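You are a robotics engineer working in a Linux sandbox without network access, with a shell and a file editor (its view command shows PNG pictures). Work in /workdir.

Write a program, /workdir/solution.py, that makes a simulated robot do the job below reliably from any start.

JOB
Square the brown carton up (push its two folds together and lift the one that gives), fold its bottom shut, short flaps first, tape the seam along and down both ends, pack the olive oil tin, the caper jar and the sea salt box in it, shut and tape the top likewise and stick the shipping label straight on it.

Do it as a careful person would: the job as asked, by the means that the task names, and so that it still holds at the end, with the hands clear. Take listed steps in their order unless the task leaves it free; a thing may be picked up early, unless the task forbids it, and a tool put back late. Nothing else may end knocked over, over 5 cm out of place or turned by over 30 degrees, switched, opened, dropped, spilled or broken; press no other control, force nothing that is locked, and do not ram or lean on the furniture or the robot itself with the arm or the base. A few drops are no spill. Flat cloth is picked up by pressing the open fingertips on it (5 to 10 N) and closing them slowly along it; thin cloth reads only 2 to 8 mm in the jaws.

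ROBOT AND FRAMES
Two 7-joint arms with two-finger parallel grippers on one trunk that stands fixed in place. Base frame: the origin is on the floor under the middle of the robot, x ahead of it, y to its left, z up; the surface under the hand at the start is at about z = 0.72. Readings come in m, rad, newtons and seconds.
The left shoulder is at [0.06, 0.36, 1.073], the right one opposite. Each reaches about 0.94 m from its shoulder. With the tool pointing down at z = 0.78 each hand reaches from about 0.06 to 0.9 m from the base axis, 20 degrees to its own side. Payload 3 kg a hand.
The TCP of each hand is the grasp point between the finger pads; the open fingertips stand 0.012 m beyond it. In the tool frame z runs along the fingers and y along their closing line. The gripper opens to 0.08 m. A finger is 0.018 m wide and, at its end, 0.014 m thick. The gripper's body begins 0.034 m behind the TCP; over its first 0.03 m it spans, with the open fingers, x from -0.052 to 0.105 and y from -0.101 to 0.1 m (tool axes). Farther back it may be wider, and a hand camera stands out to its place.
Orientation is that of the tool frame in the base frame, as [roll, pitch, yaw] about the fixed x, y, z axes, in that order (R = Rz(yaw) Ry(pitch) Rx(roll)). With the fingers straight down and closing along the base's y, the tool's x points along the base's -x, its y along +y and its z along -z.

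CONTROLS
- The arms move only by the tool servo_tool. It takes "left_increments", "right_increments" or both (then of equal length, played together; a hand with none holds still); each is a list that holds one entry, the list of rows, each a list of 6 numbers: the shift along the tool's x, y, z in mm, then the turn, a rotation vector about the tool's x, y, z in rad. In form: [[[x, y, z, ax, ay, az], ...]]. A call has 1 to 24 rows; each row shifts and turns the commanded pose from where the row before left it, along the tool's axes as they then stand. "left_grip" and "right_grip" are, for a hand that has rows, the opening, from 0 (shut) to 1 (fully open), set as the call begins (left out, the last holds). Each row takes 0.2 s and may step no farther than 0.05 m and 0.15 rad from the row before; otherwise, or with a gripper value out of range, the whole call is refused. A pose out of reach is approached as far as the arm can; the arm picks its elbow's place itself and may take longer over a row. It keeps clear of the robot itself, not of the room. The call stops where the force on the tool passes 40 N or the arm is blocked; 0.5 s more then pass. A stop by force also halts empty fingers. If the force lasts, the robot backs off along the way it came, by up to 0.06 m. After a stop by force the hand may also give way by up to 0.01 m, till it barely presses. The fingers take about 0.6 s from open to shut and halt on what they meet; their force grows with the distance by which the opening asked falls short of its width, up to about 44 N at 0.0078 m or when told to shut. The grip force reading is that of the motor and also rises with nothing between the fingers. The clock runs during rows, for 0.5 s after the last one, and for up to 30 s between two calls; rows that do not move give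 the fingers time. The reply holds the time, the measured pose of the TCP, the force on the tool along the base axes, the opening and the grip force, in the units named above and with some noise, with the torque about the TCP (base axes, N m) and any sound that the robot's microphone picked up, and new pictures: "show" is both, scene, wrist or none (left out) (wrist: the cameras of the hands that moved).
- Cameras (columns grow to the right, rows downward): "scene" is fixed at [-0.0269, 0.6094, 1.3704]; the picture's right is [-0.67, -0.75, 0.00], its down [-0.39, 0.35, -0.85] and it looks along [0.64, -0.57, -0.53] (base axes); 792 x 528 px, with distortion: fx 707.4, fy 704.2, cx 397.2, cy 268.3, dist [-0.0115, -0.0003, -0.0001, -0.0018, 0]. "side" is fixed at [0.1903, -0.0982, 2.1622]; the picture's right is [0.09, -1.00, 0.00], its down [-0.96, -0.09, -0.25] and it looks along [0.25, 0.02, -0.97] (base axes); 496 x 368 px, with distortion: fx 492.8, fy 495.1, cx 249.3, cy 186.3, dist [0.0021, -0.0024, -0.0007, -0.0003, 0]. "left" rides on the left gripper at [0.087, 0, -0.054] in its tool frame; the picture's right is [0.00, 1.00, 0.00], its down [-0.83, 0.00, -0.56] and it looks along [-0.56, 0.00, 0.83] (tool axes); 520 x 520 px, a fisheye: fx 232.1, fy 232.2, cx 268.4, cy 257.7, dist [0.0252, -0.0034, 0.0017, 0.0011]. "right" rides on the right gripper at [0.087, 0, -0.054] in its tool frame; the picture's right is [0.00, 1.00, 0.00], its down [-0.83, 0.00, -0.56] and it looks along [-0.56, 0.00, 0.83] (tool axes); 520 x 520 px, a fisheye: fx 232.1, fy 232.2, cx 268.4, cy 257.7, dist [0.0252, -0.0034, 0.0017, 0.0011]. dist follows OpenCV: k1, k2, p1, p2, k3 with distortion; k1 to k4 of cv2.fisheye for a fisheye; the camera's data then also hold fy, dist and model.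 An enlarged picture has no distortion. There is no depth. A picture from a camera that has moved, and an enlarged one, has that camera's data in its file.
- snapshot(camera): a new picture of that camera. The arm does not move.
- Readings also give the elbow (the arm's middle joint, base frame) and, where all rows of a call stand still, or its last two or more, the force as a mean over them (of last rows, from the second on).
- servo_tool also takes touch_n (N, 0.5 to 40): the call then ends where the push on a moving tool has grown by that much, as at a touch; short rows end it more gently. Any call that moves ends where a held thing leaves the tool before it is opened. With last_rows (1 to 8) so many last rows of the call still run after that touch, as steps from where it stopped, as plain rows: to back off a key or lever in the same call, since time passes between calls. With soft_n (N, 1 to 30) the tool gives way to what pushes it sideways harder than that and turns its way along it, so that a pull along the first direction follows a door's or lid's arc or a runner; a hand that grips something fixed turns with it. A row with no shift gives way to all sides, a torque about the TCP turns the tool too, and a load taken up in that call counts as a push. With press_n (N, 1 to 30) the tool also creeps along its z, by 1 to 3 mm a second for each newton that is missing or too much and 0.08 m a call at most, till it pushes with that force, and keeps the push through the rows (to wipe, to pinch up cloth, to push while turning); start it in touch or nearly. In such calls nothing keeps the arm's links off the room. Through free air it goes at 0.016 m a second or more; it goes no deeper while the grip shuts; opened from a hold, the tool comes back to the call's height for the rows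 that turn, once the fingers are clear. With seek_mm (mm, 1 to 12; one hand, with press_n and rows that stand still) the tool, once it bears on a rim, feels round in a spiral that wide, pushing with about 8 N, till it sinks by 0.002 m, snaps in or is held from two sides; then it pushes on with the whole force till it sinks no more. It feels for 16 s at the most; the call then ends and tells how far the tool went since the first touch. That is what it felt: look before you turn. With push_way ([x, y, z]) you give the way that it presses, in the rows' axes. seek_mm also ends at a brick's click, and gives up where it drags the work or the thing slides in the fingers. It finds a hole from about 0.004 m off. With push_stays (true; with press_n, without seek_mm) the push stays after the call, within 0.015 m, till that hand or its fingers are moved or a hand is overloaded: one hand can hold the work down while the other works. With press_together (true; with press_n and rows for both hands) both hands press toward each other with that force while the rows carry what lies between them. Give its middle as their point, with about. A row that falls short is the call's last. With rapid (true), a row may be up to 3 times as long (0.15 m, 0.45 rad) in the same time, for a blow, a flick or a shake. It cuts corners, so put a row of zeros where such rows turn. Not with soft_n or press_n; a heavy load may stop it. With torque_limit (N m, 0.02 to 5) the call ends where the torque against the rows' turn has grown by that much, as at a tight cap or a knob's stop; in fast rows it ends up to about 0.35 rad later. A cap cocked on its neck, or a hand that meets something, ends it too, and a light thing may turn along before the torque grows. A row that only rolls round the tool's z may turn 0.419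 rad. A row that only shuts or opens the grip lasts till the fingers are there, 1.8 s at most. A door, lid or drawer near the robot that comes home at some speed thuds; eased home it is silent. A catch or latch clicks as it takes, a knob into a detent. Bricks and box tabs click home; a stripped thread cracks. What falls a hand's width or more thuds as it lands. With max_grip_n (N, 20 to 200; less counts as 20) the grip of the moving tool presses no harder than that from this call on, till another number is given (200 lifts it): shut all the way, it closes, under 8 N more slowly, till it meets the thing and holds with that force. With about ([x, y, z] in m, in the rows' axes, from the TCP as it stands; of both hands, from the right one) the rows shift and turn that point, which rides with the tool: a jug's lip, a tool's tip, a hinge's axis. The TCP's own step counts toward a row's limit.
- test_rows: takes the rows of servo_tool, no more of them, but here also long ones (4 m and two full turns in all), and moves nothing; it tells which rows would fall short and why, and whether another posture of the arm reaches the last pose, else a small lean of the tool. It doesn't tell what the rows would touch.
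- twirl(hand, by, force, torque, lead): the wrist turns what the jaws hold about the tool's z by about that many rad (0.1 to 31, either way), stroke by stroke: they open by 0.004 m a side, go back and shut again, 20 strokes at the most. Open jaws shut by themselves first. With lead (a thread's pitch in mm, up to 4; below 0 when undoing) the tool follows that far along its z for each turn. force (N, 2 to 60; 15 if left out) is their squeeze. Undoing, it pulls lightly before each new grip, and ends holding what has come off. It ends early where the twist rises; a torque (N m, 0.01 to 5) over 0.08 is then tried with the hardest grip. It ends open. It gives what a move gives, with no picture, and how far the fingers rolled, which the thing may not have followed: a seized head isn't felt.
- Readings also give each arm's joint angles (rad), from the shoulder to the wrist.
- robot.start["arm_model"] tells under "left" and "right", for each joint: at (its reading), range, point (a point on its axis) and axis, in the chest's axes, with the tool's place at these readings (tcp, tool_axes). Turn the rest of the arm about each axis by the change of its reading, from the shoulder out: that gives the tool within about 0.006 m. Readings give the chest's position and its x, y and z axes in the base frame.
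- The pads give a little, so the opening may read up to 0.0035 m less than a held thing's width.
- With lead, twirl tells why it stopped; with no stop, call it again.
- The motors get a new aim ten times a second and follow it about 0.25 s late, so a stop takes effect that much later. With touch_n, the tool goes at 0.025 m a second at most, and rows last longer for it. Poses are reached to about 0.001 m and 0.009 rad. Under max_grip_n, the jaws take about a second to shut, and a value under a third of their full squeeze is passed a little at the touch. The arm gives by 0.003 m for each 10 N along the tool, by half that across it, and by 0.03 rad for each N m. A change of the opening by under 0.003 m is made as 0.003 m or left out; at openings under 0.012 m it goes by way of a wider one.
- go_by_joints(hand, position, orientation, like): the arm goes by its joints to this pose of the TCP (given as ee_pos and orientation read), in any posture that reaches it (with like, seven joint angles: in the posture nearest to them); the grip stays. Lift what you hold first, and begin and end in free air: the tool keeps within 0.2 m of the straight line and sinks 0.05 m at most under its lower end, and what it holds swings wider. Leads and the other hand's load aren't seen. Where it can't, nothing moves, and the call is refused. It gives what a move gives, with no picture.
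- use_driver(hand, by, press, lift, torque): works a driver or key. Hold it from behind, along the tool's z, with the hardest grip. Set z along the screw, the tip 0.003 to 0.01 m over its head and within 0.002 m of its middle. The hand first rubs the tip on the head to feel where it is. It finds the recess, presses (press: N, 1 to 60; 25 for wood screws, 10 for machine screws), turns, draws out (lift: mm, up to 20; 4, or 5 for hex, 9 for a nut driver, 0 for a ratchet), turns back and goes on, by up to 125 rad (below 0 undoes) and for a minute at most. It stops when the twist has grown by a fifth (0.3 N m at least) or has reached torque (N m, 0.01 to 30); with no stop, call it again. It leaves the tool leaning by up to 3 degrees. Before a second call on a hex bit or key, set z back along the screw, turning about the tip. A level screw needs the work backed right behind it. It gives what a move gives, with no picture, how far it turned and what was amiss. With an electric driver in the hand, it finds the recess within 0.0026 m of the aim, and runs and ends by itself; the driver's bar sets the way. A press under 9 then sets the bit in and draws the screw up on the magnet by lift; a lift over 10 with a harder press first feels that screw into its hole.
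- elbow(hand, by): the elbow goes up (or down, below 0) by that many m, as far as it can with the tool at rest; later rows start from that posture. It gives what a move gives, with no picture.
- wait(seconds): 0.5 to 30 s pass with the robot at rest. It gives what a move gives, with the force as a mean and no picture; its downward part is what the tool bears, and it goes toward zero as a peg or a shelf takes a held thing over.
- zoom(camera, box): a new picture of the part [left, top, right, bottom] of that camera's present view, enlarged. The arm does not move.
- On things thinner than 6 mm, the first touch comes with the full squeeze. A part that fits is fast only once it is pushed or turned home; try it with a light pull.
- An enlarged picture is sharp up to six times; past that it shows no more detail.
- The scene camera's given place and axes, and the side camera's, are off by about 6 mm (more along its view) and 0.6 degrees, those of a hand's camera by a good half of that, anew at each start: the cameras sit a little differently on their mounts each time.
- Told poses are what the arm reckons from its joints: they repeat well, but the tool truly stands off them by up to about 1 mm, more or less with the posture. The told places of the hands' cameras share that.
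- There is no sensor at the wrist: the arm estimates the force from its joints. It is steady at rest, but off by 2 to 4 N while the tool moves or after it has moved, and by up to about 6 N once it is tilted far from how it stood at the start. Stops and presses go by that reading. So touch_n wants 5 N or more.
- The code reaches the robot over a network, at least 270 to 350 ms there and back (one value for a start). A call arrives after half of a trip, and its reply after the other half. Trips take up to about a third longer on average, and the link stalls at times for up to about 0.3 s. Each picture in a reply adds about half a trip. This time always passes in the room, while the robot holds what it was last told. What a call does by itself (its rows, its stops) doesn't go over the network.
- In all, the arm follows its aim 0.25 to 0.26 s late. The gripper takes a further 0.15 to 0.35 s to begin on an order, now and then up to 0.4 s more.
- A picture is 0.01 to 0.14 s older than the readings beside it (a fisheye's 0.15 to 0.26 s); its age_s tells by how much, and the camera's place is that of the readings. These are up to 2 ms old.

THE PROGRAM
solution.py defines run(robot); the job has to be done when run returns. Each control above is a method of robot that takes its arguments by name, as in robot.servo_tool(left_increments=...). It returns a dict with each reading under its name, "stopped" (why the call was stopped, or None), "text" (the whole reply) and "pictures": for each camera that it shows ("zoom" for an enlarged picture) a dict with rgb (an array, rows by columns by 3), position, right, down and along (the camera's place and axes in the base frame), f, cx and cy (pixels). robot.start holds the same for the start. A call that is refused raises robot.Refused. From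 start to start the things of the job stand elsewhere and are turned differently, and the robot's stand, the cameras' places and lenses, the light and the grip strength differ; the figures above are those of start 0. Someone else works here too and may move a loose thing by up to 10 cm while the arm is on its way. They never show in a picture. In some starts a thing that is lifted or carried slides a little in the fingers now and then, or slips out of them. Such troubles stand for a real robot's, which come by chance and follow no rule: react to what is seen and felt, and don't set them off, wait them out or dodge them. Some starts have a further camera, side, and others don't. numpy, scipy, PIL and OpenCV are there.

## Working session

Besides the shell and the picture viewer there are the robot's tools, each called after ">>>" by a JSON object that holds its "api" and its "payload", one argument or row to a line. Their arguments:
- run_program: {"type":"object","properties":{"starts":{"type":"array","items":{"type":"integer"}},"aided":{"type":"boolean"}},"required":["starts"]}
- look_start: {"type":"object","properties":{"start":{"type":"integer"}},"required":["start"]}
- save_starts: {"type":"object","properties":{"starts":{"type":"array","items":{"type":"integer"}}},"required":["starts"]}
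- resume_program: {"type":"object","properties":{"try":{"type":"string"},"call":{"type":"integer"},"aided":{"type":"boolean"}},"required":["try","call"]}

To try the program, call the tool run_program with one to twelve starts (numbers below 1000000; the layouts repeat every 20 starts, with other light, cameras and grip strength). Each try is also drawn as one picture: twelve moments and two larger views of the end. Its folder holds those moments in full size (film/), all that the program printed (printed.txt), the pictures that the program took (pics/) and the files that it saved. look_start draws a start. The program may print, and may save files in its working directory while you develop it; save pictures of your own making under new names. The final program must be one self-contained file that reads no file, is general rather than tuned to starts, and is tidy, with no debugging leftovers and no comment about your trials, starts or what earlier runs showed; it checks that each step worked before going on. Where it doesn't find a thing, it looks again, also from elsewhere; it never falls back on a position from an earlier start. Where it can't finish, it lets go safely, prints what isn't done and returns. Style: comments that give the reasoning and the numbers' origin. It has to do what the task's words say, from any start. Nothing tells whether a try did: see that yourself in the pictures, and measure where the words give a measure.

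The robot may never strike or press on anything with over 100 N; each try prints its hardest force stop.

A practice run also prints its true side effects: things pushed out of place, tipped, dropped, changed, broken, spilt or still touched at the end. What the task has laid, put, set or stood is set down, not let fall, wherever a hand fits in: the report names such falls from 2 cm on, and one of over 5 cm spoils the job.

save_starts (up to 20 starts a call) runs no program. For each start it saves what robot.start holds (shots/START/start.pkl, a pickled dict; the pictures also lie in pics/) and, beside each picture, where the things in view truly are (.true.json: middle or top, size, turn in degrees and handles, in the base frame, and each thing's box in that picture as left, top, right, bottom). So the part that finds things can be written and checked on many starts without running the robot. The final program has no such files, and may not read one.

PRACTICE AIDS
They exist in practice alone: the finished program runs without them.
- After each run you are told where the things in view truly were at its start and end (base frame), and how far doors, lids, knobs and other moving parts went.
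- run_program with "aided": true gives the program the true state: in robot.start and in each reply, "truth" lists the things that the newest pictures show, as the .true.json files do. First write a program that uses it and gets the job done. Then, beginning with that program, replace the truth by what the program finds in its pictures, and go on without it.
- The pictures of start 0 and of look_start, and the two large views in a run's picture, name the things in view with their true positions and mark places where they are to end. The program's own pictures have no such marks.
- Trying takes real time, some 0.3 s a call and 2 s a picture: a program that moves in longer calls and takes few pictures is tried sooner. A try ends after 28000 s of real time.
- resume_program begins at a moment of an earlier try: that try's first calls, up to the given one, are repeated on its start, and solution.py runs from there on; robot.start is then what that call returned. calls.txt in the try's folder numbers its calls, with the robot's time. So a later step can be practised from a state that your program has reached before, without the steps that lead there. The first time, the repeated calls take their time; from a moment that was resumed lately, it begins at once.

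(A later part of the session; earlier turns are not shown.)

```bash
cd /workdir/dev; ls; wc -l src/*; cat src/a_base.py src/b_arms.py
```

```text
B
G
L
M
Q
_r.py
aik.py
c1.py
c2.py
col.py
e1.py
e10.py
e11.py
e12.py
e13.py
e14.py
e15.py
e16.py
e17.py
e18.py
e19.py
e2.py
e20.py
e21.py
e22.py
e23.py
e24.py
e25.py
e26.py
e27.py
e28.py
e29.py
e3.py
e30.py
e31.py
e32.py
e33.py
e34.py
e35.py
e36.py
e37.py
e38.py
e39.py
e4.py
e40.py
e41.py
e42.py
e43.py
e44.py
e45.py
e46.py
e47.py
e48.py
e5.py
e6.py
e7.py
e8.py
e9.py
hovers.pkl
k1.py
k2.py
k3.py
k4.py
k5.py
k6.py
k7.py
kin.py
lib0.py
lib1.py
lib2.py
lib3.py
lib4.py
mk.sh
ortho.py
p1.py
p2.py
p3.py
p4.py
p5.py
p6.py
p7.py
p8.py
rooms.pkl
s1.py
s2.py
s3.py
s4.py
s5.py
s6.py
s7.py
s8.py
s9.py
src
src_bak1
src_bak2
src_bak3
src_bak4
sub.py
t1.py
t10.py
t11.py
t12.py
t13.py
t14.py
t2.py
t20.py
t21.py
t22.py
t23.py
t24.py
t25.py
t26.py
t27.py
t28.py
t29.py
t3.py
t30.py
t31.py
t4.py
t5.py
t6.py
t7.py
t8.py
t9.py
tab.py
v1.py
v2.py
v3.py
x1.py
x_tin.py
   214 src/a_base.py
   180 src/b_arms.py
   377 src/c_vision.py
   239 src/d_poses.py
   372 src/e_room.py
   764 src/f_job.py
   141 src/z_debug.py
  2287 total
"""Square a flat carton, tape its bottom, pack it, tape its top and label it.

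Everything is found with the two hand cameras, by fitting models made of blocks
to the edges in their pictures. Lengths are in m and angles in degrees. A pose
is a pair (position of the TCP, rotation matrix of the tool) in the base frame.
"""
import collections
import contextlib
import itertools
import math

import cv2
import numpy as np
from scipy.spatial.transform import Rotation

LEFT, RIGHT = 'left', 'right'
HANDS = (LEFT, RIGHT)
SIDE = {LEFT: 1, RIGHT: -1}
X, Y, Z = np.eye(3)

# From the robot's description.
TABLE = 0.72
SHOULDER = {hand: np.array([0.06, 0.36 * SIDE[hand], 1.073]) for hand in HANDS}
TIP = 0.012                                 # fingertips beyond the TCP
OPEN = 0.08
LENS = np.array([0.087, 0.0, -0.054])       # hand camera, in tool axes
GAZE = np.array([-0.562, 0.0, 0.827])

# The carton, measured in rectified pictures: half its inside length and width,
# the height between the hinges of the long flaps, and the board.
HALF_L, HALF_W, HEIGHT = 0.105, 0.07, 0.101
FLAP, BOARD = 0.0705, 0.0037
SHORT_DROP = 0.004                          # the short flaps hinge that much lower
FLAP_INSET = 0.003                          # a flap is narrower than its wall by this a side
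END = HALF_L + BOARD                        # outside of an end wall
RIM_UPRIGHT = TABLE + BOARD / 2 + HEIGHT    # upper hinges when it stands on its shut bottom
RIM_UPENDED = TABLE + FLAP + HEIGHT         # and when it stands on its open flaps

# The goods: length, width and height as they lie, and their colour's name.
TIN, JAR, SALT = 'olive oil tin', 'caper jar', 'sea salt box'
GOODS = {TIN: (0.122, 0.054, 0.04), JAR: (0.052, 0.052, 0.065), SALT: (0.08, 0.054, 0.04)}
LABEL_L, LABEL_W, LABEL_Z = 0.114, 0.076, TABLE + 0.075


class Trouble(Exception):
    """A step did not work out; the message says what was seen or felt."""


# ---------------------------------------------------------------- geometry

def vec(*values):
    return np.array(values, float)


def unit(v):
    v = np.asarray(v, float)
    return v / np.linalg.norm(v, axis=-1, keepdims=True)


def rot(axis, degrees):
    return Rotation.from_rotvec(unit(axis) * math.radians(degrees)).as_matrix()


def frame(z, x):
    """The rotation with this z axis whose x axis lies nearest to x."""
    z = unit(z)
    x = unit(np.asarray(x, float) - z * np.dot(x, z))
    return np.column_stack([x, np.cross(z, x), z])


def down(yaw):
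    """Fingers straight down; at yaw 0 the camera is on the robot's side."""
    return rot(Z, yaw) @ frame(-Z, -X)


def moved(pose, by):
    return pose[0] + by, pose[1]


def raised(pose, by):
    return moved(pose, Z * by)


def backed(pose, by):
    """The pose drawn back along the fingers."""
    return moved(pose, -pose[1][:, 2] * by)


def wrap(angle, middle=0.0, period=360.0):
    return (angle - middle + period / 2) % period - period / 2 + middle


class Place:
    """A level frame: an origin and a turn about the vertical."""

    def __init__(self, x, y, yaw, z=TABLE):
        self.origin, self.yaw, self.axes = vec(x, y, z), float(yaw), rot(Z, yaw)
        self.x, self.y = self.axes[:, 0], self.axes[:, 1]

    def at(self, x, y, z=0.0):
        return self.origin + self.axes @ vec(x, y, z)

    def local(self, points):
        return (np.asarray(points) - self.origin) @ self.axes

    def spread(self, points):
        return self.origin + np.asarray(points) @ self.axes.T

    def level(self, z):
        return Place(*self.origin[:2], self.yaw, z)

    def shifted(self, x, y, turn=0.0):
        return Place(*self.at(x, y)[:2], self.yaw + turn, self.origin[2])

    @property
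    def numbers(self):
        return vec(*self.origin[:2], self.yaw)

    def apart(self, other):
        return float(np.linalg.norm((self.origin - other.origin)[:2]))


# ---------------------------------------------------------------- models
# A model is an array of blocks; a block is a corner and its three edges.

def cuboid(middle, size, axes=np.eye(3)):
    edges = (axes * size).T
    return np.array([[np.asarray(middle) - edges.sum(0) / 2, *edges]])


def disc(middle, radius, thickness, axes=np.eye(3)):
    """Eight bars across one another make a sixteen-sided disc."""
    size = (2 * radius * 0.994, 2 * radius * math.tan(math.pi / 16), thickness)
    return np.vstack([cuboid(middle, size, axes @ rot(Z, 22.5 * k)) for k in range(8)])


def placed(blocks, axes, origin):
    blocks = blocks @ axes.T
    blocks[:, 0] += origin
    return blocks


def carton_blocks(skew, upper, lower):
    """The carton about its middle, x along its length and z along its walls.

    skew shears the +y wall toward +x. upper and lower hold the inward bends of
    the flaps on the walls at +x, +y, -x and -y.
    """
    shear = vec(math.sin(math.radians(skew)), math.cos(math.radians(skew)), 0) * HALF_W
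    corners = [X * HALF_L - shear, X * HALF_L + shear, -X * HALF_L + shear, -X * HALF_L - shear]
    blocks = []
    for k, corner in enumerate(corners):
        span = corners[(k + 1) % 4] - corner
        along = unit(span)
        out = vec(along[1], -along[0], 0)
        half = HEIGHT / 2 - (0 if k % 2 else SHORT_DROP)
        blocks.append([corner - Z * half, span, out * BOARD, Z * 2 * half])
        for up, bend in ((Z, math.radians(upper[k])), (-Z, math.radians(lower[k]))):
            face = out * math.cos(bend) + up * math.sin(bend)
            reach = up * math.cos(bend) - out * math.sin(bend)
            hinge = corner + along * FLAP_INSET + up * half + (out - face) * BOARD / 2
            blocks.append([hinge, span - along * 2 * FLAP_INSET, face * BOARD, reach * FLAP])
    return np.array(blocks)


def lying_carton(p):
    """p: x, y, yaw and the rise of the short walls (2 degrees when flat).

    x, y is the middle of the long wall that lies on the table; yaw points along
    the walls, from the bottom flaps to the top flaps. The fold that gives is on
    the right.
    """
    rise = math.radians(p[3])
    axes = np.column_stack([-Y, Z, -X])
    middle = vec(0, -HALF_W * math.cos(rise), BOARD + HALF_W * math.sin(rise))
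    blocks = placed(carton_blocks(90 - p[3], (0,) * 4, (0,) * 4), axes, middle)
    return placed(blocks, rot(Z, p[2]), vec(p[0], p[1], TABLE))


def standing_carton(rim, lower):
    """The model for p: x, y, yaw, skew and the four upper flaps' bends."""
    def model(p):
        return placed(carton_blocks(p[3], p[4:8], (lower,) * 4), rot(Z, p[2]), vec(p[0], p[1], rim - HEIGHT / 2))
    return model


def carton_on_end(p):
    """p: x, y, yaw of the carton that lies on an end wall, open toward -x, and its flaps' bends."""
    return placed(carton_blocks(0, p[3:7], (90,) * 4), rot(Z, p[2]) @ rot(Y, -90), vec(p[0], p[1], TABLE + END))


# The gun in its own frame: origin in the middle of the handle, x toward the
# nose, z up as it lies on the table. Measured in rectified pictures.
GUN_Z = TABLE + 0.029
GUN_ROLL = vec(0.1215, 0.0255, 0)
GUN_ROLLER, ROLLER_R = vec(0.225, -0.032, 0), 0.012
GUN_RED = np.vstack([cuboid((0, 0, 0), (0.127, 0.02, 0.028)), disc(GUN_ROLL + Z * 0.024, 0.0375, 0.004)])


def gun_model(p):
    return placed(GUN_RED, rot(Z, p[2]), vec(p[0], p[1], GUN_Z))


def label_model(z):
    """The model for p: x, y and the yaw of the label's length."""
    return lambda p: cuboid((p[0], p[1], z), (LABEL_L, LABEL_W, 0.0004), rot(Z, p[2]))


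def good_model(name, size, floor=TABLE):
    """The model for p: x, y, yaw. Of the jar only the lid has a colour of its own."""
    if name == JAR:
        return lambda p: disc((p[0], p[1], floor + size[2] - 0.006), 0.025, 0.012)
    return lambda p: cuboid((p[0], p[1], floor + size[2] / 2), size, rot(Z, p[2]))


# ---------------------------------------------------------------- the arms

EASY_YAW = {LEFT: -80, RIGHT: 60}           # the middle of each wrist's range over the table
CLEAR = 1.1                                 # a TCP this high clears everything on the table
FAST, SLOW, CREEP = 0.045, 0.014, 0.004     # m a row; a hard thing met at SLOW takes some 60 N


def lean_of(turn):
    """The shortest turn that takes fingers pointing down to where these point."""
    axis = np.cross(-Z, turn[:, 2])
    sine = np.linalg.norm(axis)
    return axis * (math.atan2(sine, -turn[2, 2]) / sine if sine > 1e-9 else 0)


def yaw_of(hand, turn):
    level = Rotation.from_rotvec(-lean_of(turn)).as_matrix() @ turn @ down(0).T
    return wrap(math.degrees(math.atan2(level[1, 0], level[0, 0])), EASY_YAW[hand])


def route(hand, start, end):
    """Poses from start to end that turn the wrist the way round that its joint allows."""
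    yaws, leans = [yaw_of(hand, pose[1]) for pose in (start, end)], [lean_of(pose[1]) for pose in (start, end)]
    count = int((abs(yaws[1] - yaws[0]) + math.degrees(np.linalg.norm(leans[1] - leans[0]))) / 7.5) + 1
    return [(start[0] + (end[0] - start[0]) * k,
             Rotation.from_rotvec(leans[0] + (leans[1] - leans[0]) * k).as_matrix()
             @ down(yaws[0] + (yaws[1] - yaws[0]) * k)) for k in np.linspace(0, 1, count + 1)[1:]]


def easy_posture(hand, pose):
    """About the joint angles that reach the pose with the elbow up.

    The arms pick their own postures and drift toward their limits, so they return to this between steps.
    """
    x, y, _ = pose[0] - pose[1][:, 2] * 0.207 - SHOULDER[hand]
    bearing = math.atan2(y, x)
    return [-SIDE[hand] * bearing, 0, 0, 2, 0, 1.1, SIDE[hand] * (math.radians(yaw_of(hand, pose[1])) - bearing)]


def stretch(hand, pose):
    """From the shoulder to the wrist, which lies 0.207 m behind the TCP and 0.088 m to the side; 0.719 m at most."""
    flange = pose[0] - pose[1][:, 2] * 0.207 - SHOULDER[hand]
    along = flange @ pose[1][:, 2]
    return math.hypot(along, math.sqrt(max(flange @ flange - along ** 2, 0)) - 0.088)


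def within_reach(hand, pose):
    """The last joint turns 164 degrees either way from a hand yawed by 45 degrees."""
    x, y, _ = pose[0] - pose[1][:, 2] * 0.207 - SHOULDER[hand]
    return stretch(hand, pose) < 0.7 and abs(yaw_of(hand, pose[1]) - math.degrees(math.atan2(y, x)) + 45 * SIDE[hand]) < 155


def elbow_room(hand, point):
    """How much nearer to the shoulder an upright hand could be and still rise: the elbow folds no more at 0.3 m."""
    return float(np.linalg.norm((point - SHOULDER[hand])[:2])) - 0.3


def way_up(hand, pose):
    """Straight up to the clear height, but in or out where the arm's reach ends."""
    limit, way = max(stretch(hand, pose), 0.7), []
    inward = unit((SHOULDER[hand] - pose[0]) * (1, 1, 0)) * 0.003
    for z in np.linspace(pose[0][2], CLEAR, int((CLEAR - pose[0][2]) / FAST) + 2)[1:]:
        pose = raised(pose, z - pose[0][2])
        while stretch(hand, pose) > limit:
            pose = moved(pose, inward)
        while stretch(hand, pose) < 0.225:
            pose = moved(pose, -inward)
        way.append(pose)
    return way


class Arms:
    """Moves the hands through poses of the base frame and keeps the last readings."""

    def __init__(self, robot):
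        self.robot, self.reading, self.heard = robot, {}, ''
        self.call('wait', seconds=0.5)
        self.aim = {hand: self.pose(hand) for hand in HANDS}

    def call(self, control, **arguments):
        try:
            reply = getattr(self.robot, control)(**arguments)
        except self.robot.Refused as refusal:
            raise Trouble(f'{control} was refused: {refusal}') from None
        self.reading.update(reply)
        self.heard += ''.join(line for line in reply['text'].splitlines() if line.startswith('heard'))
        return reply

    def pose(self, hand):
        return (np.array(self.reading[hand + '_ee_pos']),
                Rotation.from_euler('xyz', self.reading[hand + '_orientation']).as_matrix())

    def opening(self, hand):
        return self.reading[hand + '_opening']

    def force(self, hand):
        return np.array(self.reading[hand + '_contact_force'])

    def rows(self, hand, poses):
        return [[[*map(float, a[1].T @ (b[0] - a[0]) * 1000), *map(float, Rotation.from_matrix(a[1].T @ b[1]).as_rotvec())]
                 for a, b in zip([self.aim[hand], *poses], poses)]]

    def can(self, hand, poses):
        """Whether the arm would get through these poses, 24 at most."""
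        return 'fall short' not in self.call('test_rows', **{hand + '_increments': self.rows(hand, poses)})['text']

    def move(self, step=FAST, turn=0.14, grip=None, rest=0, **options):
        """Take left and/or right through a pose or a list of poses, in straight lines and in step.

        step and turn limit a row, grip is the opening of the moving hands and rest adds still rows.
        """
        ways = {hand: options.pop(hand) for hand in HANDS if hand in options}
        ways = {hand: [self.aim[hand], *(way if isinstance(way, list) else [way])] for hand, way in ways.items()}
        legs = max(len(way) for way in ways.values())
        paths = {hand: [] for hand in ways}
        for leg in range(1, legs):
            spans = {}
            for hand, way in ways.items():
                start, end = way[min(leg - 1, len(way) - 1)], way[min(leg, len(way) - 1)]
                spans[hand] = start, end[0] - start[0], Rotation.from_matrix(start[1].T @ end[1]).as_rotvec()
            count = max(1, *(math.ceil(max(np.linalg.norm(shift) / step, np.linalg.norm(twist) / turn) - 1e-6)
                             for _, shift, twist in spans.values()))
            for hand, (start, shift, twist) in spans.items():
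                paths[hand] += [(start[0] + shift * k, start[1] @ Rotation.from_rotvec(twist * k).as_matrix())
                                for k in np.arange(1, count + 1) / count]
        paths = {hand: path + path[-1:] * rest for hand, path in paths.items()}
        total = max(len(path) for path in paths.values())
        for first in range(0, total, 24):
            arguments = dict(options)
            for hand, path in paths.items():
                arguments[hand + '_increments'] = self.rows(hand, path[first:first + 24])
                if grip is not None:
                    arguments[hand + '_grip'] = min(1.0, grip / OPEN)
            reply = self.call('servo_tool', **arguments)
            short = 'out of reach' in reply['text']
            for hand, path in paths.items():
                # After a stop or a row that fell short the robot goes on from where it is.
                self.aim[hand] = self.pose(hand) if reply['stopped'] or short else path[first:first + 24][-1]
            if short or (reply['stopped'] and 'touch_n' not in options):
                raise Trouble(reply['stopped'] or 'a pose was out of reach')
            if reply['stopped']:
                break
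        return reply

    def go(self, **options):
        """Like move, for long ways through free air."""
        for hand in HANDS:
            if hand in options:
                poses = options[hand] if isinstance(options[hand], list) else [options[hand]]
                options[hand] = [p for a, b in zip([self.aim[hand], *poses], poses) for p in route(hand, a, b)]
        return self.move(**options)

    def both(self, poses, values, **options):
        """Move the left hand through poses(1, value) and the right through poses(-1, value)."""
        return self.move(**{hand: [poses(SIDE[hand], value) for value in values] for hand in HANDS}, **options)

    def grip(self, hand, opening, **options):
        """Four still rows cover the fingers' delay and their travel."""
        self.move(grip=opening, rest=3, **{hand: self.aim[hand]}, **options)
        return self.opening(hand)

    def rise(self, *hands):
        low = {hand: way_up(hand, self.aim[hand]) for hand in hands if self.aim[hand][0][2] < CLEAR - 0.02}
        if low:
            self.move(**low)

    def ease(self, hand, pose):
        """Go to a high pose in an easy posture."""
        self.rise(hand)
        try:
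            self.call('go_by_joints', hand=hand, position=[*map(float, pose[0])], like=easy_posture(hand, pose),
                      orientation=[*map(float, Rotation.from_matrix(pose[1]).as_euler('xyz'))])
            self.aim[hand] = self.pose(hand)
        except Trouble:
            self.go(**{hand: pose})

    def park(self, hand):
        """Out of the other arm's way."""
        self.ease(hand, (vec(0.45, 0.25, CLEAR), down(-60)) if hand == LEFT else (vec(0.45, -0.65, CLEAR), down(20)))
```

```bash
cd /workdir/dev; cat src/d_poses.py src/e_room.py
```

```text
# ---------------------------------------------------------------- how the hands meet the carton
# A standing carton is given as a Place: the middle of its rim (the upper hinges
# of the long flaps), x along the seam. s is +1 or -1 for the wall at +y or -y
# (long flaps) or at +x or -x (short flaps). A flap's bend counts inward.

def touching(turn, point, normal, opening=0.0, toward=None):
    """The pose whose fingertips just meet the plane through point; with toward, only the finger on that side."""
    tips = np.array([(x, s * (opening / 2 + y), TIP) for s in (1, -1) for x in (-0.009, 0.009) for y in (0, 0.014)])
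    if toward is not None:
        tips = tips[tips[:, 1] * (turn[:, 1] @ toward) > 0]
    tips = tips @ turn.T
    middle = tips.mean(0)
    return point - middle + normal * (middle @ normal - (tips @ normal).min()), turn


def leaning(place, s, lean):
    """Fingers down, closing along the place's x, leaning out toward s * y, the camera on that side too."""
    return place.axes @ rot(X, -s * lean) @ frame(-Z, s * Y)


def long_flap(box, s, bend):
    """The hinge of a long flap, its outer normal and its direction."""
    turn = box.axes @ rot(X, s * bend)
    return box.at(0, s * HALF_W), turn @ (s * Y), turn @ Z


def short_flap(box, s, bend, aside):
    turn = box.axes @ rot(Y, -s * bend)
    return box.at(s * HALF_L, aside, -SHORT_DROP), turn @ (s * X), turn @ Z


def vantage(point, azimuth, out=0.12, up=0.236, lean=18):
    """A hand whose camera looks at the point from that side, over its own fingers."""
    place = Place(*point[:2], azimuth, point[2])
    return place.at(out, 0, up), place.axes @ rot(Y, lean) @ frame(-Z, X)


def sliding(flat, s, stance, z=0.0):
    """An open hand on the flat carton; 2.5 mm into its surface, which is higher on the right, make 6 N."""
    ahead, aside, *swings = stance
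    point = flat.at(ahead * (s < 0), s * 0.115 - HALF_W + aside, TIP + (0.007 if s > 0 else 0.01) + z)
    return point, rot(Z, swings[s < 0]) @ leaning(flat, s, 0)


# While the carton rises both hands drift to the right by this much, which keeps the left one off the goods.
SQUARE_DRIFT = 0.07


def drift(rise):
    return np.interp(rise, [8, 40], [0, SQUARE_DRIFT])


def at_fold(flat, s, lean, y, z):
    """The inner corners of the fingertips at a fold of the lying carton."""
    turn = leaning(flat, s, lean)
    return flat.at(0, y, z) - turn @ vec(-0.009, 0, TIP), turn


def squaring(flat, rise, slack=0.0):
    """Both hands' poses when the short walls have risen by this much.

    Past 60 degrees the left wall would meet the hand's body, so from 56 on the
    left hand lifts its fold and the carton rocks over its right bottom edge. That
    hand leans only once the drift is over, for the lean brings its tips down to
    the table. The arms give 0.5 mm a newton: 11 mm of squeeze is the 20 N that
    let the right fingers lift their fold at first.
    """
    wall = math.radians(np.interp(rise, [0, 56, 72], [0, 56, 62]))
    rock = math.radians(rise) - wall
    squeeze = np.interp(rise, [8, 14, 25, 60, 90, 125], [0.011, 0.006, 0.003, 0.002, 0.002, 0.001]) - slack
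    corner = -HALF_L - drift(rise)
    left = at_fold(flat, 1, np.interp(rise, [42, 56, 66], [0, 9, 14]),
                   corner + 2 * HALF_L * math.cos(rock) + 0.003 * math.sin(math.radians(rise)) - squeeze,
                   (2 * HALF_L - 0.003) * math.sin(rock) + 0.0037)
    right = at_fold(flat, -1, np.interp(rise, [20, 60], [8, 0]),
                    corner - 2 * HALF_W * math.cos(wall) - 0.004 * math.sin(math.radians(min(rise, 90))) + squeeze,
                    (2 * HALF_W - 0.005) * math.sin(wall) + 0.004)
    return left, right


SWINGS = (-20, -28, -12, -35, -5)           # beyond these the hand's body would meet the flap


def level_pinch(place, point, swing):
    """The left hand level, its jaws one above the other and its camera on the left, at a level flap."""
    return point, place.axes @ rot(Z, swing) @ frame(X, Y)


def upright_pinch(box, s):
    return box.at(0, s * (HALF_W + BOARD / 2), FLAP - 0.018), box.axes @ down(180)


def short_push(box, s, bend, away=0.0):
    """The inner finger of an open hand on the outside of a short flap.

    It stands 10 mm toward the corner that is too wide, so that the flap, as it
    comes down between the long walls, wedges the carton square.
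    """
    hinge, normal, way = short_flap(box, s, bend, s * 0.01)
    reach = np.interp(bend, [90, 120, 150], [0.055, 0.05, 0.044])
    turn = box.axes @ rot(Y, s * 25) @ frame(-Z, -s * Y)
    return touching(turn, hinge + normal * (BOARD + away) + way * reach, normal, OPEN, -s * box.x)


def short_press(box, s, bend, lift=0.0):
    """The shut fingers' end on the top edge of a short flap; near its shut position on its face."""
    hinge, normal, way = short_flap(box, s, bend, 0.02)
    lean = np.interp(bend, [0, 25, 60, 90], [20, 30, 25, 15])
    turn = box.axes @ rot(Y, s * lean) @ frame(-Z, Y)
    if bend + lean < 85:
        position = hinge + normal * BOARD + way * (FLAP - SHORT_DROP) - turn[:, 2] * TIP
    else:
        position = touching(turn, hinge + normal * BOARD + way * np.interp(bend, [60, 80], [0.06, 0.052]), normal)[0]
    return position + Z * (lift - np.interp(bend, [15, 40, 70], [0.003, 0.002, 0.001])), turn


def long_press(box, s, bend, lift=0.0):
    """The fingers' ends on a long flap.

    A push from the side would slide the empty carton, so there they bear on the
    flap's top edge from above and hold it by friction. The two hands lean
    apart, the left one less: its wrist would pass through straight and flip.
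    """
    hinge, normal, way = long_flap(box, s, bend)
    lean = np.interp(bend, [0, 25, 38, 80], [20, 28, 28, 30] if s > 0 else [20, 35, 42, 58])
    turn = leaning(box, s, lean)
    empty = box.origin[2] > RIM_UPRIGHT + 0.01
    if empty and bend + lean < 90:
        depth = np.interp(bend, [15, 40, 70], [0.005, 0.003, 0.001])
        return hinge + normal * BOARD + way * FLAP + turn @ vec(0.003, 0, -TIP) + Z * (lift - depth), turn
    reach = np.interp(bend + lean, [90, 115], [0.066, 0.056]) if empty else 0.056
    position = touching(turn, hinge + normal * BOARD + way * reach, normal)[0]
    return position + normal * (lift if bend < 45 else 0) + Z * (lift - np.interp(bend, [70, 90], [0.001, 0.002])), turn


def hold_short(box, z, x=0.0, tilt=0.0):
    """The open left hand with a finger on each short flap, close to the left long flap."""
    return touching(box.axes @ rot(X, -8) @ rot(Y, tilt) @ frame(-Z, Y), box.at(x, 0.028, z), Z, OPEN)


def hold_long(box, z):
    """The open left hand with a finger on each long flap, leaning away from the right arm's way."""
    return touching(box.axes @ rot(Z, -58) @ rot(Y, -40) @ frame(-Z, X), box.at(-0.043, 0, BOARD + z), Z, OPEN)


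def hold_side(box, z):
    """The open left hand on the left rim, clear of the tape."""
    return touching(leaning(box, 1, 35), box.at(0, 0.055, BOARD + z), Z, OPEN)


def at_wall(box, s, gap, lean, opening, x=0.0, z=-0.025):
    return touching(leaning(box, s, lean), box.at(x, s * (HALF_W + BOARD + gap), z), s * box.y, opening)


def nudging(box, s, gap):
    return at_wall(box, s, gap, 30 if box.origin[2] > RIM_UPRIGHT + 0.01 else 15, OPEN)


def clamping(box, s, gap):
    """Nearly level, so that the fingers' ends bear on the wall: their sides are too smooth to hold it."""
    return at_wall(box, s, gap, 82, 0.05, x=-0.055, z=-0.02)


def splaying(box, s, bend, away=0.0):
    """The fingers on the inside of a long flap that is bent outward (below 0)."""
    hinge, normal, way = long_flap(box, s, bend)
    point = hinge + way * np.interp(bend, [-150, -90], [0.045, 0.055]) - normal * away
    return touching(leaning(box, s, np.interp(bend, [-90, -20], [3, 20])), point, -normal, 0.06)


def unsplaying(box, s, bend, away=0.0):
    """The side of the fingers at the edge of a splayed long flap; once it is up, their tips on its outside."""
    hinge, normal, way = long_flap(box, s, bend)
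    turn = leaning(box, s, 25)
    if bend < -25:
        return hinge + way * FLAP + normal * BOARD + turn[:, 0] * (0.009 + away), turn
    return touching(turn, hinge + way * 0.058 + normal * (BOARD + away), normal, 0.06)


def quarter_turn(start, end):
    """Middles and turns of a carton that is lifted, tipped away from the robot by 90 degrees and lowered.

    start and end are Places at its middle. Midway that is 0.22 m up: its corners
    hang 0.135 m under it and have to pass over the label feeder.
    """
    way = [(start.origin + Z * 0.02, np.eye(3))]
    for share in np.linspace(0, 1, 16):
        middle = start.origin + (end.origin - start.origin) * share
        middle[2] = TABLE + 0.22
        way.append((middle, rot(Z, start.yaw + (end.yaw - start.yaw) * share) @ rot(Y, 90 * share) @ start.axes.T))
    return way + [(end.origin + Z * 0.012, way[-1][1])]


def carried(pose, about, way):
    return [(middle + turn @ (pose[0] - about), turn @ pose[1]) for middle, turn in way]


# The gun is taken where its handle ends at the roll, as near its centre of weight
# as the fingers get. That leaves 0.2 N m, which a weak grip does not hold, so the hand
# leans back till the camera's housing lies on the handle's end and stops it from tipping.
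GUN_GRASP = vec(0.05, 0, 0.002), rot(Y, -19) @ down(0)


def gun_at(box, x, z, lean):
    """The gun's frame with its roller's axis at x along the seam and z over the shut flaps.

    At lean 0 its nose points straight down; a greater lean tips the handle toward the robot.
    """
    axes = box.axes @ rot(Y, -lean) @ np.column_stack([-Z, X, -Y])
    return box.at(x, 0, BOARD + z) - axes @ GUN_ROLLER, axes


def holding(thing, grasp):
    """The hand's pose that puts a thing, gripped so, at this pose."""
    return thing[0] + thing[1] @ grasp[0], thing[1] @ grasp[1]


def top_grip(place, z, lean, roll=0):
    """The fingertips at the height z over a place, closing across its x, the camera toward +x."""
    turn = place.axes @ rot(X, roll) @ rot(Y, lean) @ frame(-Z, X)
    return place.level(z).origin - turn[:, 2] * TIP, turn


def label_pinch(place, x, y, z, pitch=35):
    """The left hand's fingertips at a point of the place, pointing along its x and pitched down."""
    turn = place.axes @ rot(Y, pitch) @ frame(X, Y)
    return place.at(x, y, z) - turn[:, 2] * TIP, turn


def label_way(label):
    """The hand's way to the label's near end, and back with the label.

    Pinched 20 mm in at a pitch of 35 degrees, its end bends up by 12 mm.
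    """
    def at(x, z):
        return label_pinch(label, x - LABEL_L / 2 + 0.02, 0, z + 0.012)
    return ([at(-0.04, 0.03), at(-0.04, -0.006), at(-0.004, -0.006), at(0, 0)],
            [at(-0.01, 0.004), at(-0.03, 0.015), at(-0.06, 0.04), at(-0.08, 0.13)])

# ---------------------------------------------------------------- room to work

def dots(blocks, spacing=0.015):
    """Points all over the surfaces of these blocks."""
    points = []
    for corner, *edges in blocks:
        ticks = [np.linspace(0, 1, int(np.linalg.norm(edge) / spacing) + 2) for edge in edges]
        grid = np.stack(np.meshgrid(*ticks), -1).reshape(-1, 3)
        points.append(corner + grid[(grid % 1 == 0).any(1)] @ edges)
    return np.vstack(points)


# In tool axes, from the robot's description and its pictures: the body, the
# plug opposite the camera, the camera, and the wrist behind them.
HAND = dots(np.vstack([cuboid((0, 0, -0.044), (0.05, 0.202, 0.02)), cuboid((0, 0, -0.08), (0.064, 0.202, 0.045)),
                       cuboid((-0.04, 0, -0.075), (0.024, 0.04, 0.05)), cuboid((0.0875, 0, -0.054), (0.035, 0.036, 0.036))]))
WRIST = dots(cuboid((0, 0, -0.19), (0.1, 0.1, 0.17)), 0.03)
FINGER = dots(np.vstack([cuboid((0, 0.007, 0), (0.018, 0.014, 0.024)), cuboid((0, 0.013, -0.025), (0.021, 0.026, 0.018))]))
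GUN_BODY = np.vstack([cuboid((0, 0, 0), (0.13, 0.022, 0.032)), disc(GUN_ROLL, 0.055, 0.058),
                      cuboid((0.2, -0.015, 0), (0.09, 0.04, 0.058), rot(Z, -30))])


def hand_dots(poses, opening=OPEN):
    finger = FINGER + Y * opening / 2
    local = np.vstack([HAND, WRIST, finger, finger * (1, -1, 1)])
    return np.vstack([position + local @ turn.T for position, turn in poses])


def thinned(*clouds):
    """One point for each cube of 8 mm, and only those lower than the leaflet's top, the highest thing there."""
    points = np.vstack(clouds)
    points = points[points[:, 2] < TABLE + 0.28]
    return points[np.unique(np.round(points / 0.008), axis=0, return_index=True)[1]]


def prism(place, x, y, top, corners=4):
    """An upright solid as the rows (normal, offset) of its faces; x and y are half its sides."""
    faces = [(*Z, top)]
    for k in range(corners):
        normal = rot(Z, place.yaw + 360 * k / corners) @ X
        faces.append((*normal, normal @ place.origin + (y if k % 2 else x)))
    return np.array(faces)


def good_solid(name, place):
    length, width, height = GOODS[name]
    if name == TIN:                             # its spout stands out by 12 mm at +x
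        return prism(place.shifted(0.006, 0), length / 2 + 0.006, width / 2, TABLE + height)
    return prism(place, length / 2, width / 2, TABLE + height, 8 if name == JAR else 4)


def gap(points, solid):
    return float((points @ solid[:, :3].T - solid[:, 3]).max(1).min()) if len(points) else 1.0


def nearness(room):
    """Coming within 20 mm of a thing costs more the nearer it is, and 4 mm is too near."""
    return (max(0.02 - room, 0) / 0.008) ** 2 + 100 * (room < 0.004)


CARRY = TABLE + 0.26                        # the TCP's height when it carries a good over the upright flaps

# What it costs to set a good aside: the larger, the harder it is to find room for it.
PRICES = {JAR: 3, SALT: 5, TIN: 7}

# What to do, the goods that are in its way, the points that it passes through, and its cost.
Plan = collections.namedtuple('Plan', 'choice blocking points cost')


class Room:
    """Where the things on the table stand, and how near a set of points comes to them."""

    def __init__(self, front, left, right):
        self.front, self.left, self.right = front, left, right
        self.goods, self.gun, self.label, self.leaflet = {}, None, None, None
        self.stuck = set()                      # goods for which there is no other place

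    def on_table(self, x, y, margin=0.0):
        return self.front + margin < x < self.front + 0.7 - margin and self.right + margin < y < self.left - margin

    def solids(self):
        slope = vec(-0.8, 0, 0.6)               # the leaflet leans back by 37 degrees
        foot, left, right = self.leaflet or (self.front + 0.4, self.left - 0.25, self.right)
        return {
            'leaflet': np.array([(*slope, slope @ vec(foot, 0, TABLE)), (*Y, left), (*-Y, -right), (*Z, TABLE + 0.265)]),
            # The feeder, with the label that juts out of it.
            'feeder': prism(self.label.shifted(0.0275, 0), 0.0595, 0.06, LABEL_Z),
            'label': np.vstack([prism(self.label, LABEL_L / 2, LABEL_W / 2, LABEL_Z), (*-Z, 0.003 - LABEL_Z)]),
< truncated lines 329-356 >
... 0) / 0.01
                if price < nearness(room):
                    blocking.append(name)
                cost += min(price, nearness(room))
            if cost < best.cost and later:
                cost += later(choice)
            if cost < best.cost:
                best = Plan(choice, blocking, points, cost)
        return best


def around(place, reach, step=0.01):
    ticks = np.arange(-reach, reach + 1e-6, step)
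    return [(place.origin[0] + x, place.origin[1] + y) for x in ticks for y in ticks]


def between(a, b, count):
    return [Place(*(a.numbers + (b.numbers - a.numbers) * k), a.origin[2]) for k in np.linspace(0, 1, count)]


def sweep(cloud, *places):
    return lambda: np.vstack([place.level(0).spread(cloud) for place in places])


def carton_dots(rim, lower, skew=0, long=0):
    return dots(standing_carton(rim, lower)(vec(0, 0, 0, skew, 0, long, 0, long)), 0.02)


def taping_way(box):
    """The gun's frames where it reaches farthest out."""
    r = ROLLER_R
    return [gun_at(box, *spot) for spot in ((END + r + 0.012, -0.04, -25), (END + r + 0.012, 0.02, -18), (END, r, -25),
                                            (-END - r, -0.052, 72), (-END - 0.03, -0.052, 40))]


class Clouds:
    """All that the carton, the hands and the gun pass through in each step, about a place at the origin."""

    def __init__(self):
        here = Place(0, 0, 0)
        upended, upright = here.level(RIM_UPENDED), here.level(RIM_UPRIGHT)
        self.flat = thinned(dots(lying_carton(vec(0, 0, 0, 2)), 0.02))
        self.squaring = thinned(
            self.flat, dots(lying_carton(vec(0, -SQUARE_DRIFT, 0, 60)), 0.02),
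            hand_dots([pose for rise, slack in ((2, 0.021), (14, 0), (25, 0), (40, 0), (56, 0), (60, 0.02))
                       for pose in squaring(here, rise, slack)], 0.05),
            hand_dots([level_pinch(here, vec(x, -SQUARE_DRIFT - 0.07, TABLE + 0.125), 0) for x in (-0.1, -0.15)], 0.04))
        self.upended = thinned(carton_dots(RIM_UPENDED, 0))
        self.skewed = thinned(self.upended, carton_dots(RIM_UPENDED, 0, skew=32),
                              hand_dots([short_push(upended, s, bend) for s in (1, -1) for bend in (0, 150)]))
        gun = dots(GUN_BODY, 0.02)
        taping = [np.vstack([origin + gun @ axes.T for origin, axes in taping_way(box)]
                            + [hand_dots([hold_side(box, -0.008), long_press(box, 1, 90), long_press(box, -1, 90)])])
                  for box in (upended, upright)]
        self.bottom = thinned(self.upended, taping[0])
        self.holding = {box.origin[2]: np.vstack([dots(standing_carton(box.origin[2], 90)(vec(0, 0, 0, 0, 90, 90, 90, 90)), 0.02),
                                                  hand_dots([hold_long(box, 0)])]) for box in (upended, upright)}
        self.top = thinned(taping[1], *(carton_dots(RIM_UPRIGHT, 90, long=bend) for bend in (-90, -115, -140)),
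                           hand_dots([splaying(upright, s, -140) for s in (1, -1)], 0.06))
        clamps = [clamping(upended, s, room) for s in (1, -1) for room in (0, 0.03)]
        middle = upended.level(RIM_UPENDED - HEIGHT / 2)
        self.clamping = thinned(self.upended, hand_dots(clamps, 0.05))
        self.on_end = thinned(dots(carton_on_end(np.zeros(7)), 0.02), hand_dots(
            [carried(pose, middle.origin, quarter_turn(middle, here.level(TABLE + END)))[-1] for pose in clamps], 0.05))
        self.nudging = thinned(dots(cuboid((0, 0, TABLE + 0.053), (2 * END, 0.148, 0.106)), 0.02),
                               hand_dots([nudging(upright, s, room) for s in (1, -1) for room in (0, 0.02)]))


def taping_places(room, clouds, rim):
    """(cost, place) where the right arm can roll the gun over the carton and down both ends.

    By the arm's model that takes 0.42 to 0.48 m from its shoulder: nearer, the
    gun's handle meets the arm, farther, the arm is stretched. The seam has to
    point somewhat left of the line from the shoulder, the more so the nearer.
    The hand that fetches the gun has to get past the carton and the hand that holds it shut.
    """
    fetching = prism(room.gun.shifted(0.005, 0), 0.085, 0.112, CLEAR + 1)
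    for distance, bearing in itertools.product(np.arange(0.42, 0.481, 0.01), np.arange(4, 42, 1.5)):
        x, y, _ = SHOULDER[RIGHT] + rot(Z, bearing) @ X * distance
        place = Place(x, y, 24 + 0.7 * bearing - 130 * (distance - 0.44))
        overhang = room.front + 0.1 - x         # the roller presses 0.085 m before the middle
        cost = ((distance - 0.445) / 0.025) ** 2 + ((bearing - 21) / 14) ** 2 + (max(overhang + 0.02, 0) / 0.02) ** 2
        if overhang < 0.015:
            yield cost + nearness(gap(sweep(clouds.holding[rim], place)(), fetching)), place


def pinching_room(flat, swing):
    """How far the left arm is from its limits when it comes to pinch the risen carton's flap.

    By test_rows its wrist meets the trunk before x = 0.09 and the right arm's base beyond
    y = -0.21, and flips where the hand points less than 30 degrees off the arm's line.
    """
    x, y, _ = backed(level_pinch(flat, flat.at(-0.145, -SQUARE_DRIFT - 0.06), swing), 0.207)[0]
    line = math.degrees(math.atan2(y - SHOULDER[LEFT][1], x - SHOULDER[LEFT][0]))
    return min(x - 0.09, y + 0.21, (flat.yaw + swing - line - 30) * 0.004, 0.06 - y)


def plan_squaring(room, clouds, flat):
    """Where to slide the flat carton so that both hands fit at its folds, and the left one can then turn it."""
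    def passing(place):
        # At the start it may lie nearer to a thing than is otherwise allowed.
        return np.vstack([sweep(clouds.squaring, place)(), sweep(clouds.flat * (0.97, 0.97, 1), *between(flat, place, 4)[1:])()])

    options, fold = [], -HALF_L - 2 * HALF_W
    for (x, y), turn in itertools.product(around(flat, 0.15, 0.015), (0, -10, 10, -20, 20, -30, 30, -45, 45)):
        place = Place(x, y, flat.yaw + turn)
        if abs(place.yaw) < 36 and all(room.on_table(*place.at(-HEIGHT / 2, side)[:2]) for side in (HALF_L, fold)):
            spare = min(max(pinching_room(place, swing) for swing in SWINGS), elbow_room(RIGHT, place.at(0, fold)))
            way = place.apart(flat) + abs(turn) * 0.004
            cost = (way > 0.001) * 0.6 + way / 0.08 + (max(0.04 - spare, 0) / 0.025) ** 2 + (place.yaw / 30) ** 2
            if spare > 0.003:
                options.append((cost, place, lambda place=place: passing(place)))
    return room.choose(options)


def plan_sliding(room, flat, goal):
    """Where on the flat carton, and turned how, the two hands clear the things beside it."""
    places, swings = between(flat, goal, 4), (0, 45, -45, 90, -90)
    options = []
    for stance in itertools.product((0, 0.05), (0, 0.025, -0.025), swings, swings):
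        spare = min(elbow_room(RIGHT, sliding(place, -1, stance)[0]) for place in places)
        options.append((np.abs(stance) @ (10, 20, 0.005, 0.005) + (max(0.02 - spare, 0) / 0.012) ** 2, stance,
                        lambda stance=stance: hand_dots([sliding(place, s, stance) for place in places for s in (1, -1)])))
    return room.choose(options)


def plan_bottom(room, clouds):
    """Where to tape the bottom; from there the carton is also turned on the spot to yaw 0."""
    def turning(place):
        return np.vstack([sweep(clouds.bottom, place)(),
                          sweep(clouds.upended, *between(place, Place(*place.origin[:2], 0), 4)[1:])()])
    return room.choose([(cost, place, lambda place=place: turning(place))
                        for cost, place in taping_places(room, clouds, RIM_UPENDED)])


def plan_short_flaps(room, clouds, station):
    """Near the station, with the seam across the robot so that each hand has one end."""
    def shifting(place):
        return np.vstack([sweep(clouds.skewed, place)(), sweep(clouds.upended, *between(place, station, 5)[1:-1])()])
    places = [Place(x, y, yaw) for x, y in around(station, 0.08, 0.02) for yaw in (70, 80, 90) if x > room.front + 0.1]
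    return room.choose([((place.apart(station) / 0.06) ** 2 + abs(place.yaw - 80) / 30, place,
                         lambda place=place: shifting(place)) for place in places])


def plan_clamping(room, clouds, station):
    """The smooth fingers can turn the carton and push it across its seam, but not along it."""
    places = [Place(*station.origin[:2], yaw).shifted(0, aside)
              for yaw in (0, -10, 10) for aside in np.arange(-0.1, 0.121, 0.01)]
    return room.choose([(place.apart(station) / 0.08 + abs(place.yaw) / 15, place, sweep(clouds.clamping, place))
                        for place in places])


def plan_on_end(room, clouds, near):
    places = [Place(x, y, yaw) for x, y in around(near, 0.12, 0.015) for yaw in (-10, 0) if x > max(room.front + 0.06, 0.42)]
    return room.choose([((place.apart(near) / 0.1) ** 2 + (max(0.5 - place.origin[0], 0) / 0.08) ** 2 + abs(place.yaw + 10) / 40,
                         place, sweep(clouds.on_end, place)) for place in places])


def plan_top(room, clouds):
    """Where to pack the carton and tape its top; its splayed flaps should leave room to take the goods."""
    return room.choose([(cost, place, sweep(clouds.top, place)) for cost, place in taping_places(room, clouds, RIM_UPRIGHT)
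                        if stretch(LEFT, top_grip(place, CARRY, 0)) < 0.703],
                       later=lambda box: sum(min(PRICES[name], crowding(room, name, place, box))
                                             for name, place in room.goods.items()))


def plan_labelling(room, clouds, box):
    """Where to push the shut carton so that the hand gets past it to the label."""
    fetching = hand_dots(sum(label_way(room.label), []), 0.04)
    options = []
    for yaw, aside in itertools.product(box.yaw + vec(0, -15, 15, -30, -45), np.arange(-0.2, 0.201, 0.01)):
        place = Place(*box.origin[:2], yaw, RIM_UPRIGHT).shifted(0, aside)
        room_left = gap(fetching, prism(place, END, HALF_W + BOARD, RIM_UPRIGHT + BOARD))
        if room_left > 0.012 and room.on_table(*place.origin[:2], 0.08):
            way = abs(aside) + abs(yaw - box.yaw) * 0.003
            if way < 0.001:
                return Plan(box, [], None, 0)
            turned = Place(*box.origin[:2], yaw)
            options.append((way / 0.08 + max(0.03 - room_left, 0) / 0.01, place,
                            sweep(clouds.nudging, *between(box, turned, 3), *between(turned, place, 4)[1:])))
    return room.choose(options)


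# How each good is taken and laid in. The hand's body is wider than the carton, so the
# fingertips stop 0.06 m over its floor, and the camera keeps them in its near half.
# The tin is held off its middle, no farther than a 21 N grip bears, picked with a
# lean and laid in without, so that its far end touches down first. The jar comes
# down along the near wall, past the tin, with the hand leaning away from the short
# flap. The salt box lies on the tin. way: x, height and lean of the fingertips.
Packing = collections.namedtuple('Packing', 'behind depth lean force way')
PACKING = {TIN: Packing(0.036, 0.015, -15, 36, ((-0.018, 0.12, 0), (-0.018, 0.082, 0), (-0.005, 0.068, 0), (-0.005, 0.062, 0))),
           JAR: Packing(0, 0.015, 16, 25, ((-0.053, 0.16, 26), (-0.069, 0.13, 26), (-0.073, 0.09, 22), (-0.072, 0.069, 16))),
           SALT: Packing(0.012, 0.017, 0, 20, ((-0.005, 0.125, 0), (-0.005, 0.072, 0)))}


def good_grip(name, place, turn, lean, roll, packing):
    """The hand at a good, its camera turned so far from the good's x; at the middle unless it is for packing.

    A roll lifts one end of the hand's body over a neighbour; the good tips with the jaws as they shut.
    A tin whose spout will point at the jar has to lie 6 mm farther from it.
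    """
    behind = PACKING[name].behind + 0.006 * (name == TIN and turn == 180) if packing else 0
    return top_grip(place.shifted(0, 0, turn).shifted(-behind, 0), TABLE + GOODS[name][2] - PACKING[name].depth, lean, roll)


def reaching(pose):
    """The cost and the points of the left hand's coming down to this pose; its elbow folds no more at a stretch of 0.2 m."""
    fold = min(stretch(LEFT, raised(pose, up)) for up in (0, 0.05, 0.1, 0.15, 0.2))
    if fold < 0.205 or not (within_reach(LEFT, pose) and within_reach(LEFT, raised(pose, 0.1))):
        return None
    return (abs(yaw_of(LEFT, pose[1]) + 110) / 150 + max(0.24 - fold, 0) / 0.02,
            lambda: hand_dots([pose, raised(pose, 0.03), raised(pose, 0.06)], 0.074))


def grips(name, place, packing):
    """Options for taking a good; their choice is (turn, lean, roll)."""
    for grip in itertools.product(range(0, 360, 15 if name == JAR else 180),
                                  [PACKING[name].lean] if packing else (0, 15, -15, 28, -28),
                                  (0, 8, -8, 15, -15) if name == SALT else (0,)):
        way = reaching(good_grip(name, place, *grip, packing))
        if way:
            yield way[0] + abs(grip[1]) / 30 + abs(grip[2]) / 8, grip, way[1]


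def plan_pick(room, name, carton, packing):
    """How to take a good; carton is the solid to keep off."""
    return room.choose(grips(name, room.goods[name], packing), skip=(name,), extra={'carton': carton},
                       dearer=2 if packing else math.inf)


def open_carton(box):
    """With its long flaps splayed."""
    return prism(box, END, HALF_W + BOARD + FLAP, RIM_UPRIGHT + 0.025)


def crowding(room, name, place, box):
    """What it costs to pack a good from that place into the carton there, the other goods left out."""
    return room.choose(grips(name, place, True), skip=GOODS, extra={'carton': open_carton(box)}).cost


def plan_parking(room, name, grip, carton, needed, wanted, box):
    """Where to set a good down: off the needed points, if possible off the wanted ones, and handy for packing at box."""
    start = room.goods[name]
    body = dots(cuboid((0, 0, TABLE + 0.03), (*vec(*GOODS[name][:2]) + 0.02, 0.06)))
    needed, wanted = (points[points[:, 2] < TABLE + 0.09] for points in (needed, wanted))
    options = []
    for x, y, turn in itertools.product(np.arange(room.front + 0.03, 0.8, 0.015), np.arange(room.left - 0.03, -0.2, -0.015),
                                        range(-90, 91, 45 if name == JAR else 22)):
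        place = Place(x, y, start.yaw + turn)
        solid, put = good_solid(name, place), reaching(good_grip(name, place, *grip[:2], 0, False))
        cost = put and place.apart(start) / 0.25 + put[0] + nearness(gap(needed, solid) - 0.004)
        if put and cost < 50:
            options.append((cost + min(nearness(gap(wanted, solid)), 3), place,
                            lambda place=place, put=put: np.vstack([put[1](), sweep(body, place)()])))
    return room.choose(options, skip=(name,), extra={'carton': carton}, dearer=math.inf,
                       later=lambda place: crowding(room, name, place, box))
```

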